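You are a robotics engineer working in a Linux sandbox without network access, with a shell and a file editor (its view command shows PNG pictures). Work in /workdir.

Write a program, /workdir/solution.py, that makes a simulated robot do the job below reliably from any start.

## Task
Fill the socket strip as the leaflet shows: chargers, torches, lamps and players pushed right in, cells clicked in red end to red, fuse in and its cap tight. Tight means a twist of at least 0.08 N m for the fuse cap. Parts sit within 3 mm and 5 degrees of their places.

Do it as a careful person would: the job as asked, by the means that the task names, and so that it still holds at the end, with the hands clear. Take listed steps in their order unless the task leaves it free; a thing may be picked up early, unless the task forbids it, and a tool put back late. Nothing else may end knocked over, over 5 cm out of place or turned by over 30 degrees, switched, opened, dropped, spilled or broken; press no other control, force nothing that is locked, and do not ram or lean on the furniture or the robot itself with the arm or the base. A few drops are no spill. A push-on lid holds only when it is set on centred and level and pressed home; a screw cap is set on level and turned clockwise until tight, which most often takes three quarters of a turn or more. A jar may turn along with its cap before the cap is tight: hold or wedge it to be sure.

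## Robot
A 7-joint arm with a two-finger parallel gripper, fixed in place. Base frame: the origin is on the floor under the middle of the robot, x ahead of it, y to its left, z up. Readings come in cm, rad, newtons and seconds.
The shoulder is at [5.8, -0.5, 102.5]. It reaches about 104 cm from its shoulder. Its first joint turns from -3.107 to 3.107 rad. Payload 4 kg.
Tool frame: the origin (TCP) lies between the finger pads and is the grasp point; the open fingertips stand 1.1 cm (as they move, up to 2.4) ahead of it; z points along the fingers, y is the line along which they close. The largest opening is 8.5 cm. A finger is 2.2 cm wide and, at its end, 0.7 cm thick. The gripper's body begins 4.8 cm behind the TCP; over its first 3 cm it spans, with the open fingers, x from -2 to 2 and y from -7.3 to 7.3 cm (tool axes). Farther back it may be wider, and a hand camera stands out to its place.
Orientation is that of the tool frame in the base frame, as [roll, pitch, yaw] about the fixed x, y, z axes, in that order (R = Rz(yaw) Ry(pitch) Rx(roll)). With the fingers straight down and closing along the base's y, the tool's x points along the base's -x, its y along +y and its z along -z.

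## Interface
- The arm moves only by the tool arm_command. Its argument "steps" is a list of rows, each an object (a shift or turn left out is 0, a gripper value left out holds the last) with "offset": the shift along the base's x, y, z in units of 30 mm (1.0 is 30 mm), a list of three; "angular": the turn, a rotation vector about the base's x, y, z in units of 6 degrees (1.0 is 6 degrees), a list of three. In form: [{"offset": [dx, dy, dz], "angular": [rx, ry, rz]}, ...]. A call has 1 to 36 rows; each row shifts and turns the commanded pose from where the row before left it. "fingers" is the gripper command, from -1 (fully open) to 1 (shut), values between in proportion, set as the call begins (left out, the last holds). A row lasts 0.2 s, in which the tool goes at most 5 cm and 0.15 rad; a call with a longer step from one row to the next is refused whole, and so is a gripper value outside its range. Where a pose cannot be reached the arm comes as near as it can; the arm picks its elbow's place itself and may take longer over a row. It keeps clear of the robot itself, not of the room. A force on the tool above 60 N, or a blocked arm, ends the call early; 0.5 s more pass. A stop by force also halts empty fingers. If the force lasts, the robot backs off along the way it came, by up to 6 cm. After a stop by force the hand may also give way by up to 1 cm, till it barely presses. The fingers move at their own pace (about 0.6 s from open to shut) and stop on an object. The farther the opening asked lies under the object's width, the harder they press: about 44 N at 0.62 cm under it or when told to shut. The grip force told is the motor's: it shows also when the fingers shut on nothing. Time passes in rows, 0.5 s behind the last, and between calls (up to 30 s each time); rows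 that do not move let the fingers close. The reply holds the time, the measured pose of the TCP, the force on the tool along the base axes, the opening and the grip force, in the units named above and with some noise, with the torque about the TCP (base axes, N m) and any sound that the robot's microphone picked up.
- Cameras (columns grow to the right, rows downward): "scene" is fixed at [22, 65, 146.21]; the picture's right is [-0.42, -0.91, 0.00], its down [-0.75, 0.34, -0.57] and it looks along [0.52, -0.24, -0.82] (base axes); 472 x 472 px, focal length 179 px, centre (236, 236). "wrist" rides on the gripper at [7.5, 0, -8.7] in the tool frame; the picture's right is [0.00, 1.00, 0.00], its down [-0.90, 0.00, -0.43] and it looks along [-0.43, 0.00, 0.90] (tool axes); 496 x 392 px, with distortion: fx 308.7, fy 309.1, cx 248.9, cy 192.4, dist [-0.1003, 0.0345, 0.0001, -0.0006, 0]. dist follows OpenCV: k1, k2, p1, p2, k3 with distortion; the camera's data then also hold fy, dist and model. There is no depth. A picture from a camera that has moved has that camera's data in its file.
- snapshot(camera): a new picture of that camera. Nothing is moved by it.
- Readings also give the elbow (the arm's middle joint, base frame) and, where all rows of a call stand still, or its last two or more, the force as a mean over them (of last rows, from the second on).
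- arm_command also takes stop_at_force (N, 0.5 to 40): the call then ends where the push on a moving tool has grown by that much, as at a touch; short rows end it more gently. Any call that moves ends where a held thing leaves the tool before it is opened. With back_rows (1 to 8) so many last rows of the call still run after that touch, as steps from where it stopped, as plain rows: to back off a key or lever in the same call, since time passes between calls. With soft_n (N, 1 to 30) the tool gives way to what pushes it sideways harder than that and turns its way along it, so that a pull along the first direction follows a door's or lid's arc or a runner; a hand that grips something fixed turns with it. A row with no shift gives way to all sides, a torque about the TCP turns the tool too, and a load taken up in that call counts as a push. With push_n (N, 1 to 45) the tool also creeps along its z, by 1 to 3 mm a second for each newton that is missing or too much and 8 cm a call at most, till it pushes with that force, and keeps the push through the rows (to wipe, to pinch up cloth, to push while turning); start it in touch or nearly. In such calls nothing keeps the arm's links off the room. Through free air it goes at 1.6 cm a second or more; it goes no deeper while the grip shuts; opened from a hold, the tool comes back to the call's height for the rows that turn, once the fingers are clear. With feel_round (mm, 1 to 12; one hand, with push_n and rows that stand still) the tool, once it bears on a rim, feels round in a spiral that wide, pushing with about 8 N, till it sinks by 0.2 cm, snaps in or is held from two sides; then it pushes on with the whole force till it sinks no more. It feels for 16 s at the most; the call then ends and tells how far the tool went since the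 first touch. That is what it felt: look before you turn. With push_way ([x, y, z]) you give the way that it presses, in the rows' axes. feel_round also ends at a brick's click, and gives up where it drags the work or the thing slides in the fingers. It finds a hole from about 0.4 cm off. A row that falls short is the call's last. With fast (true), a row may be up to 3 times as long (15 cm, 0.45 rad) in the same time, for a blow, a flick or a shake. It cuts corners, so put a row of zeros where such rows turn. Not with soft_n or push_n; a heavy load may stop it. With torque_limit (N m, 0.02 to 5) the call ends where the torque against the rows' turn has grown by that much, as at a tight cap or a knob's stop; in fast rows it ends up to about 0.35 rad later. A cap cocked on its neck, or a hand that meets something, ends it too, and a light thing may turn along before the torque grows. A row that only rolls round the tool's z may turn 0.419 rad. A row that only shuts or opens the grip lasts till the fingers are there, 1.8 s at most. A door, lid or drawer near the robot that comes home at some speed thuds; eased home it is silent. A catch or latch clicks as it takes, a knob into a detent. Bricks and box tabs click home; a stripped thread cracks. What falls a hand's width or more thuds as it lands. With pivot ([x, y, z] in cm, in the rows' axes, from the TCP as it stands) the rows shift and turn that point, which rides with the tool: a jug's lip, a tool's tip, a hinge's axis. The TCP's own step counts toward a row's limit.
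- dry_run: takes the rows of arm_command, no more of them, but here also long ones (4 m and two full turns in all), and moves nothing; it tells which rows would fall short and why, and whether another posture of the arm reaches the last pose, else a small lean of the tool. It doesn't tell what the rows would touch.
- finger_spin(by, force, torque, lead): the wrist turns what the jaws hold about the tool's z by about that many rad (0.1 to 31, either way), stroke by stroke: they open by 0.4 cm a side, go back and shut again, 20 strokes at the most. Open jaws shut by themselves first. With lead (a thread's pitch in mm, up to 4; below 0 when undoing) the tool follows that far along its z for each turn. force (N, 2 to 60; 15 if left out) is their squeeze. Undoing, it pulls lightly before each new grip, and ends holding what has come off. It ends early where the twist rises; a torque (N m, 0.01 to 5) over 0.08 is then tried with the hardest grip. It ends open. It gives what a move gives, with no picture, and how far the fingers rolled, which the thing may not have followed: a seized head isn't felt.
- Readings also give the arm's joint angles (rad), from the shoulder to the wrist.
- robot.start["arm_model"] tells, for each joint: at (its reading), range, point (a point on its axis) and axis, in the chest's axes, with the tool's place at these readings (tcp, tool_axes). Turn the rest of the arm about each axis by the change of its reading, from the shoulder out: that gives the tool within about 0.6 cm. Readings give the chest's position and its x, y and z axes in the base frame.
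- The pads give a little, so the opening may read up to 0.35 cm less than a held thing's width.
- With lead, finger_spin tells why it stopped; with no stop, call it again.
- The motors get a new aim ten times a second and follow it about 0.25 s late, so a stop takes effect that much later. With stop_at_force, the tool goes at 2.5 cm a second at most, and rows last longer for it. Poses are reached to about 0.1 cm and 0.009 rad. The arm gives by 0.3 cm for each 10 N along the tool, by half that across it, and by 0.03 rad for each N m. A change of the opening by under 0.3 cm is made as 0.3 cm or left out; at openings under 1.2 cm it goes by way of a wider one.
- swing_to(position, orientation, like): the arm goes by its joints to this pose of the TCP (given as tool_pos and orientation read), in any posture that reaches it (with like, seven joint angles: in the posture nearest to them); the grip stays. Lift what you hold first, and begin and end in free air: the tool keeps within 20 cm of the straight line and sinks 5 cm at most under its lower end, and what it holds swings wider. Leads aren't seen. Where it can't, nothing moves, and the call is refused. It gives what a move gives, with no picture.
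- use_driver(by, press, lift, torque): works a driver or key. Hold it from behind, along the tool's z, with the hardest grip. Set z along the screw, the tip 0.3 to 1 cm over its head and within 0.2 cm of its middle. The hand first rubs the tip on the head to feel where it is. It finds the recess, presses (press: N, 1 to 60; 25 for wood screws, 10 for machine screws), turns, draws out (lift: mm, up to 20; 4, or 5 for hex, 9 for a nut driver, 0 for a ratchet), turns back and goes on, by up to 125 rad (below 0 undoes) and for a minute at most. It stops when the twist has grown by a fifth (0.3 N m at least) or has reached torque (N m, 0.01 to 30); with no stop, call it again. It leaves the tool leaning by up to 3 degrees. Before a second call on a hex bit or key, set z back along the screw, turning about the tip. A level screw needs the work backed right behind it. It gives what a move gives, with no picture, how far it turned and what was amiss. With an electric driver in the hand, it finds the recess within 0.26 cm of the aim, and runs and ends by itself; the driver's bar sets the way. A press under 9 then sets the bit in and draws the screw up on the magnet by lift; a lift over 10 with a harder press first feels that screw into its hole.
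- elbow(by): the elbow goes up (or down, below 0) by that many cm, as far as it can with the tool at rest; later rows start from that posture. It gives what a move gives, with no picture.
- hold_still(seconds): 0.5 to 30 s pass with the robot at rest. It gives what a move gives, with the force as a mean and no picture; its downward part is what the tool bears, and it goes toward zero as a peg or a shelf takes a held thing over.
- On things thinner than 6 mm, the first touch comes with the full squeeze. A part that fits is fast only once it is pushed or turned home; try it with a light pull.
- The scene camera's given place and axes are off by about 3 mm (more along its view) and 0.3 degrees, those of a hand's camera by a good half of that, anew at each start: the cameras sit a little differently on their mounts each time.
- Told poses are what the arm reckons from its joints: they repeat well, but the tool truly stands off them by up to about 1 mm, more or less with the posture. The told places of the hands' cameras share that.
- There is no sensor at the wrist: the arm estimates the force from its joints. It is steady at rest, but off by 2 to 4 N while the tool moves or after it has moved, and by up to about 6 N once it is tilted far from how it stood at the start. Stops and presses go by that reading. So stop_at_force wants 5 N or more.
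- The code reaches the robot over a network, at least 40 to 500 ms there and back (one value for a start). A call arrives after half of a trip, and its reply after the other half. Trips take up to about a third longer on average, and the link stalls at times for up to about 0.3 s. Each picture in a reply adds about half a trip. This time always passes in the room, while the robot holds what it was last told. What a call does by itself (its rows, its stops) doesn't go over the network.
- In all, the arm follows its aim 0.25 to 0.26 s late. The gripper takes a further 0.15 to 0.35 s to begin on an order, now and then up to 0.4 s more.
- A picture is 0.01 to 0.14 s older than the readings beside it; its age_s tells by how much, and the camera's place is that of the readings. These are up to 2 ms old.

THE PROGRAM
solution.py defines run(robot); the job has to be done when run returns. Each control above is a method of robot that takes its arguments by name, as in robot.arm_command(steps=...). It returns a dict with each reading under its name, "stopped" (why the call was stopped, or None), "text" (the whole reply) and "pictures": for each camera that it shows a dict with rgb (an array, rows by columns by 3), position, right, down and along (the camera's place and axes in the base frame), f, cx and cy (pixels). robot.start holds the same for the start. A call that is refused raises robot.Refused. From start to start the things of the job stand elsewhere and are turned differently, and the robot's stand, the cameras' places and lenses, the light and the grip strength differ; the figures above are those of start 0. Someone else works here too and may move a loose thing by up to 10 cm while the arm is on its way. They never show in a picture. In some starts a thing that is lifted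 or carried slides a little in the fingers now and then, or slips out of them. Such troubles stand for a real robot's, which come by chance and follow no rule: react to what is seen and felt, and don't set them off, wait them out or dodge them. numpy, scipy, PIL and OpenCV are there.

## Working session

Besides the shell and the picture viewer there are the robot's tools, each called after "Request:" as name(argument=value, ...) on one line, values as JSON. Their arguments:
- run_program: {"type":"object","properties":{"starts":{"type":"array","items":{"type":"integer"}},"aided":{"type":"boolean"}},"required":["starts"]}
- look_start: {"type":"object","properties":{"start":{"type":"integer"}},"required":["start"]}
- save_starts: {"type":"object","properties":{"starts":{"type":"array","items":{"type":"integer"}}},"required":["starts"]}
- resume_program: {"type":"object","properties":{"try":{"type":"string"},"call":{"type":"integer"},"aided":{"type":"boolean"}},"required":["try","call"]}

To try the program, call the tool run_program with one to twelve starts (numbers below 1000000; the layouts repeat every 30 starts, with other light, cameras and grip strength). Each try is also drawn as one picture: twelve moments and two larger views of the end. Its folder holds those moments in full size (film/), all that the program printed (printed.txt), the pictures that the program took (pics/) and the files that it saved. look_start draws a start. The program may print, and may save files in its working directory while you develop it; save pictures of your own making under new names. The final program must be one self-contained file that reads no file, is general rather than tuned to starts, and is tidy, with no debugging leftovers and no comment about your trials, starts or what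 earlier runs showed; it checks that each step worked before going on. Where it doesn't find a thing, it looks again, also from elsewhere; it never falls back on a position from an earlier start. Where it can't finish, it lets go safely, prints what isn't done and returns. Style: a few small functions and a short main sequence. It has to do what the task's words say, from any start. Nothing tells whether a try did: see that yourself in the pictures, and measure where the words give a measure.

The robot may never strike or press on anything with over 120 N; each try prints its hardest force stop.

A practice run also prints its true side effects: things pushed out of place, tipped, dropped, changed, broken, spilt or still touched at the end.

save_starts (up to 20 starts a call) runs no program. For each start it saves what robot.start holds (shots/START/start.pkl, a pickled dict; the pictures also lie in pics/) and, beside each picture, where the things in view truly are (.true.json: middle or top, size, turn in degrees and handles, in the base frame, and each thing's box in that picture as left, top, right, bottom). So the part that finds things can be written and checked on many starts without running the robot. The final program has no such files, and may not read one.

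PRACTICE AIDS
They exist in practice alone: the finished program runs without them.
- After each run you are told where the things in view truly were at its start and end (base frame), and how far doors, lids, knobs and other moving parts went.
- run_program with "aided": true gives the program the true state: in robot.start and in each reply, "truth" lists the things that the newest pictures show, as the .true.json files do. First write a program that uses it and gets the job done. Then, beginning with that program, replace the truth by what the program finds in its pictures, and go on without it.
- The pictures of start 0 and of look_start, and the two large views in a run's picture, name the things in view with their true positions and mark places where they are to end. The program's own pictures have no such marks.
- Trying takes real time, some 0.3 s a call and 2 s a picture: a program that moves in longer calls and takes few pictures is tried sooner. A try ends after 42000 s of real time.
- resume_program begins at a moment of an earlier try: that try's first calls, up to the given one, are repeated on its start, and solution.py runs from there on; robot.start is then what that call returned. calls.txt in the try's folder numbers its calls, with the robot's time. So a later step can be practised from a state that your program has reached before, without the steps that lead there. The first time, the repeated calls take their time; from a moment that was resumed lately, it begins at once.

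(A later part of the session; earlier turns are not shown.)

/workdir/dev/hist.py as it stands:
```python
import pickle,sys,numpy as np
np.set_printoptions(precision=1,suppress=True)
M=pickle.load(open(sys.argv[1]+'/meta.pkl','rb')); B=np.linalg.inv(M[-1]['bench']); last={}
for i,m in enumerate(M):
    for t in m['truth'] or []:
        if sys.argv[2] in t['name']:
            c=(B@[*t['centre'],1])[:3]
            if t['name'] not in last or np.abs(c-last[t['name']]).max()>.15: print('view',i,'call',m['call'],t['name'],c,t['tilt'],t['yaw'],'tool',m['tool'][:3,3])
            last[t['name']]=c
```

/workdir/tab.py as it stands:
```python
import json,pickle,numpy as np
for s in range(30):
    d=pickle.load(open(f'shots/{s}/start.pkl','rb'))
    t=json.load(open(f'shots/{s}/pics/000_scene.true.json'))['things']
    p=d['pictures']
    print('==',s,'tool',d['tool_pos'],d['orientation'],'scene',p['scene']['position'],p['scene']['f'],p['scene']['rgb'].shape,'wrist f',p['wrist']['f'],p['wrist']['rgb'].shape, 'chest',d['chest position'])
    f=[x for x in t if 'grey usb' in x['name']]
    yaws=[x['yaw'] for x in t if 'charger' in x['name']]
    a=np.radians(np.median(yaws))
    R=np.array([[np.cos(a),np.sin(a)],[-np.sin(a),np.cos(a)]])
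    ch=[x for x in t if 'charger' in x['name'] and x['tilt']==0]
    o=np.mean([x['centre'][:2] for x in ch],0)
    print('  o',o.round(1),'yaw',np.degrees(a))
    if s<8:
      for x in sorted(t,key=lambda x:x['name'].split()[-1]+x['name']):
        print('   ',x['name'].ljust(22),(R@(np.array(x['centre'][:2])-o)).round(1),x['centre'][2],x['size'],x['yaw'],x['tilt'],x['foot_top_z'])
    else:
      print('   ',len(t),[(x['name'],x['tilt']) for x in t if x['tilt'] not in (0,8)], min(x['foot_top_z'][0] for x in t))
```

```bash
cd /workdir && python tab.py 2>/dev/null | cut -c1-260 | head -64
```

```text
== 0 tool [40.33, 12.78, 100.58] [3.141, 0.002, -3.142] scene [ 22.    65.   146.21] 179.4 (472, 472, 3) wrist f 308.7 (392, 496, 3) chest [0.0, -0.01, 102.47]
  o [41.  52.4] yaw -45.0
    rechargeable cell      [14.6 -6.2] 74.9 [5.0, 1.4, 1.4] -45.0 8 [74.1, 75.7]
    rechargeable cell      [ 14.5 -10.8] 74.9 [5.0, 1.4, 1.4] 135.0 8 [74.1, 75.7]
    rechargeable cell      [23.  -6.4] 74.9 [5.0, 1.4, 1.4] 135.0 8 [74.1, 75.7]
    rechargeable cell      [ 23.1 -10.6] 74.9 [5.0, 1.4, 1.4] -45.0 8 [74.1, 75.7]
    black usb charger      [5.2 0. ] 76.7 [5.2, 4.8, 5.9] -45.0 0 [73.7, 79.6]
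    grey usb charger       [15.6 -0. ] 76.7 [5.2, 4.8, 5.9] -45.0 0 [73.7, 79.6]
    purple cell charger    [-5.3 -0. ] 76.9 [6.8, 5.2, 6.3] -45.0 0 [73.7, 80.0]
    teal cell charger      [29.5  3.1] 76.7 [6.8, 5.2, 6.3] -16.0 18 [72.5, 80.9]
    white usb charger      [-15.6   0. ] 76.7 [5.2, 4.8, 5.9] -45.0 0 [73.7, 79.6]
    fuse                   [29.6 -8.4] 75.1 [0.6, 0.6, 2.5] -45.0 0 [73.8, 76.3]
    green usb lamp         [-23.4  -8.5] 77.7 [1.2, 2.0, 8.1] -45.0 0 [73.7, 81.8]
    orange usb lamp        [-13.5  -8.5] 77.7 [1.2, 2.0, 8.1] -45.0 0 [73.7, 81.8]
    blue usb player        [-3.5 -8.5] 76.9 [1.2, 2.5, 6.5] -45.0 0 [73.7, 80.2]
    pink usb player        [ 1.5 -8.5] 76.9 [1.2, 2.5, 6.5] -45.0 0 [73.7, 80.2]
    red usb torch          [-8.4 -8.5] 77.1 [2.1, 2.1, 6.9] -45.0 0 [73.7, 80.6]
    yellow usb torch       [-19.   -5.1] 73.8 [2.1, 2.1, 6.9] -44.0 85 [72.5, 75.2]
== 1 tool [5.92, 37.14, 106.82] [-3.141, 0.0, -3.14] scene [ 40.   -65.   146.21] 223.2 (472, 472, 3) wrist f 308.7 (392, 496, 3) chest [-0.01, -0.0, 102.48]
  o [51.7 34.5] yaw -45.0
    rechargeable cell      [ 9.4 -6.3] 74.9 [5.0, 1.4, 1.4] -45.0 8 [74.1, 75.7]
    rechargeable cell      [  9.4 -10.8] 74.9 [5.0, 1.4, 1.4] 135.0 8 [74.1, 75.7]
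    rechargeable cell      [17.8 -6.4] 74.9 [5.0, 1.4, 1.4] 135.0 8 [74.1, 75.7]
    rechargeable cell      [ 17.8 -10.6] 74.9 [5.0, 1.4, 1.4] -45.0 8 [74.1, 75.7]
    black usb charger      [ 0. -0.] 76.7 [5.2, 4.8, 5.9] -45.0 0 [73.7, 79.6]
    grey usb charger       [10.4  0. ] 76.7 [5.2, 4.8, 5.9] -45.0 0 [73.7, 79.6]
    purple cell charger    [-10.4  -0. ] 76.9 [6.8, 5.2, 6.3] -45.0 0 [73.7, 80.0]
    teal cell charger      [20.7  0. ] 76.9 [6.8, 5.2, 6.3] -45.0 0 [73.7, 80.0]
    white usb charger      [-20.8  -0. ] 76.7 [5.2, 4.8, 5.9] -45.0 0 [73.7, 79.6]
    fuse                   [24.4 -8.5] 75.1 [0.6, 0.6, 2.5] -45.0 0 [73.8, 76.3]
    green usb lamp         [-28.7  -8.5] 77.7 [1.2, 2.0, 8.1] -45.0 0 [73.7, 81.8]
    orange usb lamp        [-18.6  -8.5] 77.7 [1.2, 2.0, 8.1] -45.0 0 [73.7, 81.8]
    blue usb player        [-8.7 -8.4] 76.9 [1.2, 2.5, 6.5] -45.0 0 [73.7, 80.2]
    pink usb player        [-3.6 -8.5] 76.9 [1.2, 2.5, 6.5] -45.0 0 [73.7, 80.2]
    red usb torch          [-13.7  -8.5] 77.1 [2.1, 2.1, 6.9] -45.0 0 [73.7, 80.6]
    yellow usb torch       [-27.  -12.6] 73.8 [2.1, 2.1, 6.9] 117.0 85 [72.5, 75.2]
== 2 tool [49.85, -21.59, 100.44] [3.141, 0.0, -3.141] scene [ 22.   -50.   146.21] 239.8 (472, 472, 3) wrist f 308.7 (392, 496, 3) chest [0.0, 0.0, 102.49]
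  o [ 38.  -48.3] yaw -135.0
    fuse cap               [27.6  9. ] 74.1 [2.7, 2.7, 2.2] -90.0 0 [73.0, 75.2]
    rechargeable cell      [ 4.2 -6.2] 74.9 [5.0, 1.4, 1.4] -135.0 8 [74.1, 75.7]
    rechargeable cell      [  4.1 -10.8] 74.9 [5.0, 1.4, 1.4] 45.0 8 [74.1, 75.7]
    rechargeable cell      [12.6 -6.4] 74.9 [5.0, 1.4, 1.4] 45.0 8 [74.1, 75.7]
    rechargeable cell      [ 12.7 -10.6] 74.9 [5.0, 1.4, 1.4] -135.0 8 [74.1, 75.7]
    black usb charger      [-5.1  0. ] 76.7 [5.2, 4.8, 5.9] -135.0 0 [73.7, 79.6]
    grey usb charger       [ 5.3 -0.1] 76.7 [5.2, 4.8, 5.9] -135.0 0 [73.7, 79.6]
    purple cell charger    [-15.6   0. ] 76.9 [6.8, 5.2, 6.3] -135.0 0 [73.7, 80.0]
    teal cell charger      [15.5  0. ] 76.9 [6.8, 5.2, 6.3] -135.0 0 [73.7, 80.0]
    white usb charger      [-32.5   2.9] 75.4 [5.2, 4.8, 5.9] 110.0 90 [73.0, 77.8]
    green usb lamp         [-33.9  -8.5] 77.7 [1.2, 2.0, 8.1] -135.0 0 [73.7, 81.8]
    orange usb lamp        [-23.9  -8.5] 77.7 [1.2, 2.0, 8.1] -135.0 0 [73.7, 81.8]
    blue usb player        [-13.8  -8.5] 76.9 [1.2, 2.5, 6.5] -135.0 0 [73.7, 80.2]
    pink usb player        [-8.8 -8.5] 76.9 [1.2, 2.5, 6.5] -135.0 0 [73.7, 80.2]
    red usb torch          [-20.7 -12.6] 73.8 [2.1, 2.1, 6.9] -118.0 85 [72.5, 75.2]
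    yellow usb torch       [-27.9  -4.6] 73.8 [2.1, 2.1, 6.9] -126.0 85 [72.5, 75.2]
== 3 tool [19.89, 41.54, 104.66] [3.14, 0.0, -3.14] scene [ 22.    50.   130.21] 214.8 (472, 472, 3) wrist f 308.7 (392, 496, 3) chest [-0.01, -0.01, 102.49]
  o [51.9 34.4] yaw -45.0
    fuse cap               [ 23.6 -11.6] 74.9 [2.7, 2.7, 2.2] -166.0 0 [73.8, 76.0]
    rechargeable cell      [ 4.1 -6.2] 74.9 [5.0, 1.4, 1.4] -45.0 8 [74.1, 75.7]
    rechargeable cell      [  4.1 -10.7] 74.9 [5.0, 1.4, 1.4] 135.0 8 [74.1, 75.7]
    rechargeable cell      [12.6 -6.3] 74.9 [5.0, 1.4, 1.4] 135.0 8 [74.1, 75.7]
    rechargeable cell      [ 12.7 -10.7] 74.9 [5.0, 1.4, 1.4] -45.0 8 [74.1, 75.7]
    black usb charger      [-5.1 -0.1] 76.7 [5.2, 4.8, 5.9] -45.0 0 [73.7, 79.6]
    grey usb charger       [5.3 0. ] 76.7 [5.2, 4.8, 5.9] -45.0 0 [73.7, 79.6]
    purple cell charger    [-15.7   0. ] 76.9 [6.8, 5.2, 6.3] -45.0 0 [73.7, 80.0]
```

```bash
cd /workdir && python dev/hist.py runs/017_start1 green; python dev/hist.py runs/017_start1 pink; grep -n "green" runs/017_start1/log.txt | cut -c1-160 | head -12; grep -n "#84[01]\|#84[2-4]" runs/017_start1/log.txt | cut -c1-420
```

```text
view 0 call 2 green usb lamp [-28.7  -8.6   4.8] 0 -45.0 tool [-0.  -6.  34.9]
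view 23 call 135 green usb lamp [-29.6  -9.3   5. ] 20 -45.0 tool [-21.3  10.7  13.6]
view 163 call 702 green usb lamp [-33.1 -10.3   0.7] 90 -148.0 tool [-28.6  -6.   12.4]
view 0 call 2 pink usb player [-3.6 -8.6  4. ] 0 -45.0 tool [-0.  -6.  34.9]
view 186 call 838 pink usb player [18.   9.5 15.7] 0 135.0 tool [17.5  9.5 17.9]
view 187 call 847 pink usb player [24.7  5.1  0.7] 90 152.0 tool [16.   9.4 19.1]
view 194 call 881 pink usb player [-34.    7.    2.7] 91 73.0 tool [-33.9   7.    4.2]
view 195 call 890 pink usb player [-34.2   7.    0.7] 90 -135.0 tool [-32.    4.    8.4]
7:  63   find green lamp 0.60 at [-28.62  -8.5    4.74] tilt 0 err [ 0.05  0.06 -0.02] true tilt 0 views [13, 14]
195:1528 == FIT green lamp #680
196:1561   find green lamp 0.61 at [-29.2   -9.57   5.01] tilt 20 err [ 0.39 -0.23  0.05] true tilt 20 views [160, 161]
198:1585 PRINT green lamp: the fingers closed to 0.0 cm, not 1.2 cm
199:1616   find green lamp 0.73 at [-33.07 -10.26   0.66] tilt 90 err [-0.01 -0.   -0.  ] true tilt 90 views [163, 164]
201:1627 PRINT green lamp: the arm was stopped on its way (the arm was blocked (hand on something outside); the commanded pose is now the measured one)
205:1632 PRINT green lamp: there is no free way
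213:1646   find green lamp 0.75 at [-33.04 -10.2    0.62] tilt 90 err [ 0.02  0.06 -0.05] true tilt 90 views [165, 166]
215:1646 PRINT green lamp: there is no free way
225:1666   find green lamp 0.74 at [-33.02 -10.17   0.63] tilt 90 err [ 0.03  0.08 -0.04] true tilt 90 views [167, 168]
227:1666 PRINT green lamp: there is no free way
237:1686   find green lamp 0.74 at [-33.04 -10.18   0.61] tilt 90 err [ 0.02  0.08 -0.06] true tilt 90 views [169, 170]
342:1905       #840 arm_command z 13.13 F [1.2, -1.2, 2.0] Tz -0.09 w 2.48 stopped in row 19: the force on the tool changed by as much as was ask {'stops so far': 1}
343:1910       #841 arm_command z 13.00 F [-2.0, 2.2, 9.2] Tz 0.06 w 2.48  {'the tool went since the first touch': [-0.01, -0.23, -0.04], 'stops so far': 1}
345:1928       #842 arm_command z 13.09 F [-0.4, -0.3, 0.3] Tz 0.02 w 3.36  {'stops so far': 1}
346:1930       #843 arm_command z 17.32 F [0.2, 0.0, -0.2] Tz -0.22 w 3.36  {'heard': 'thud', 'stops so far': 1}
347:1933       #844 arm_command z 17.30 F [0.4, -0.2, -0.2] Tz -0.25 w 8.53  {'stops so far': 1}
```

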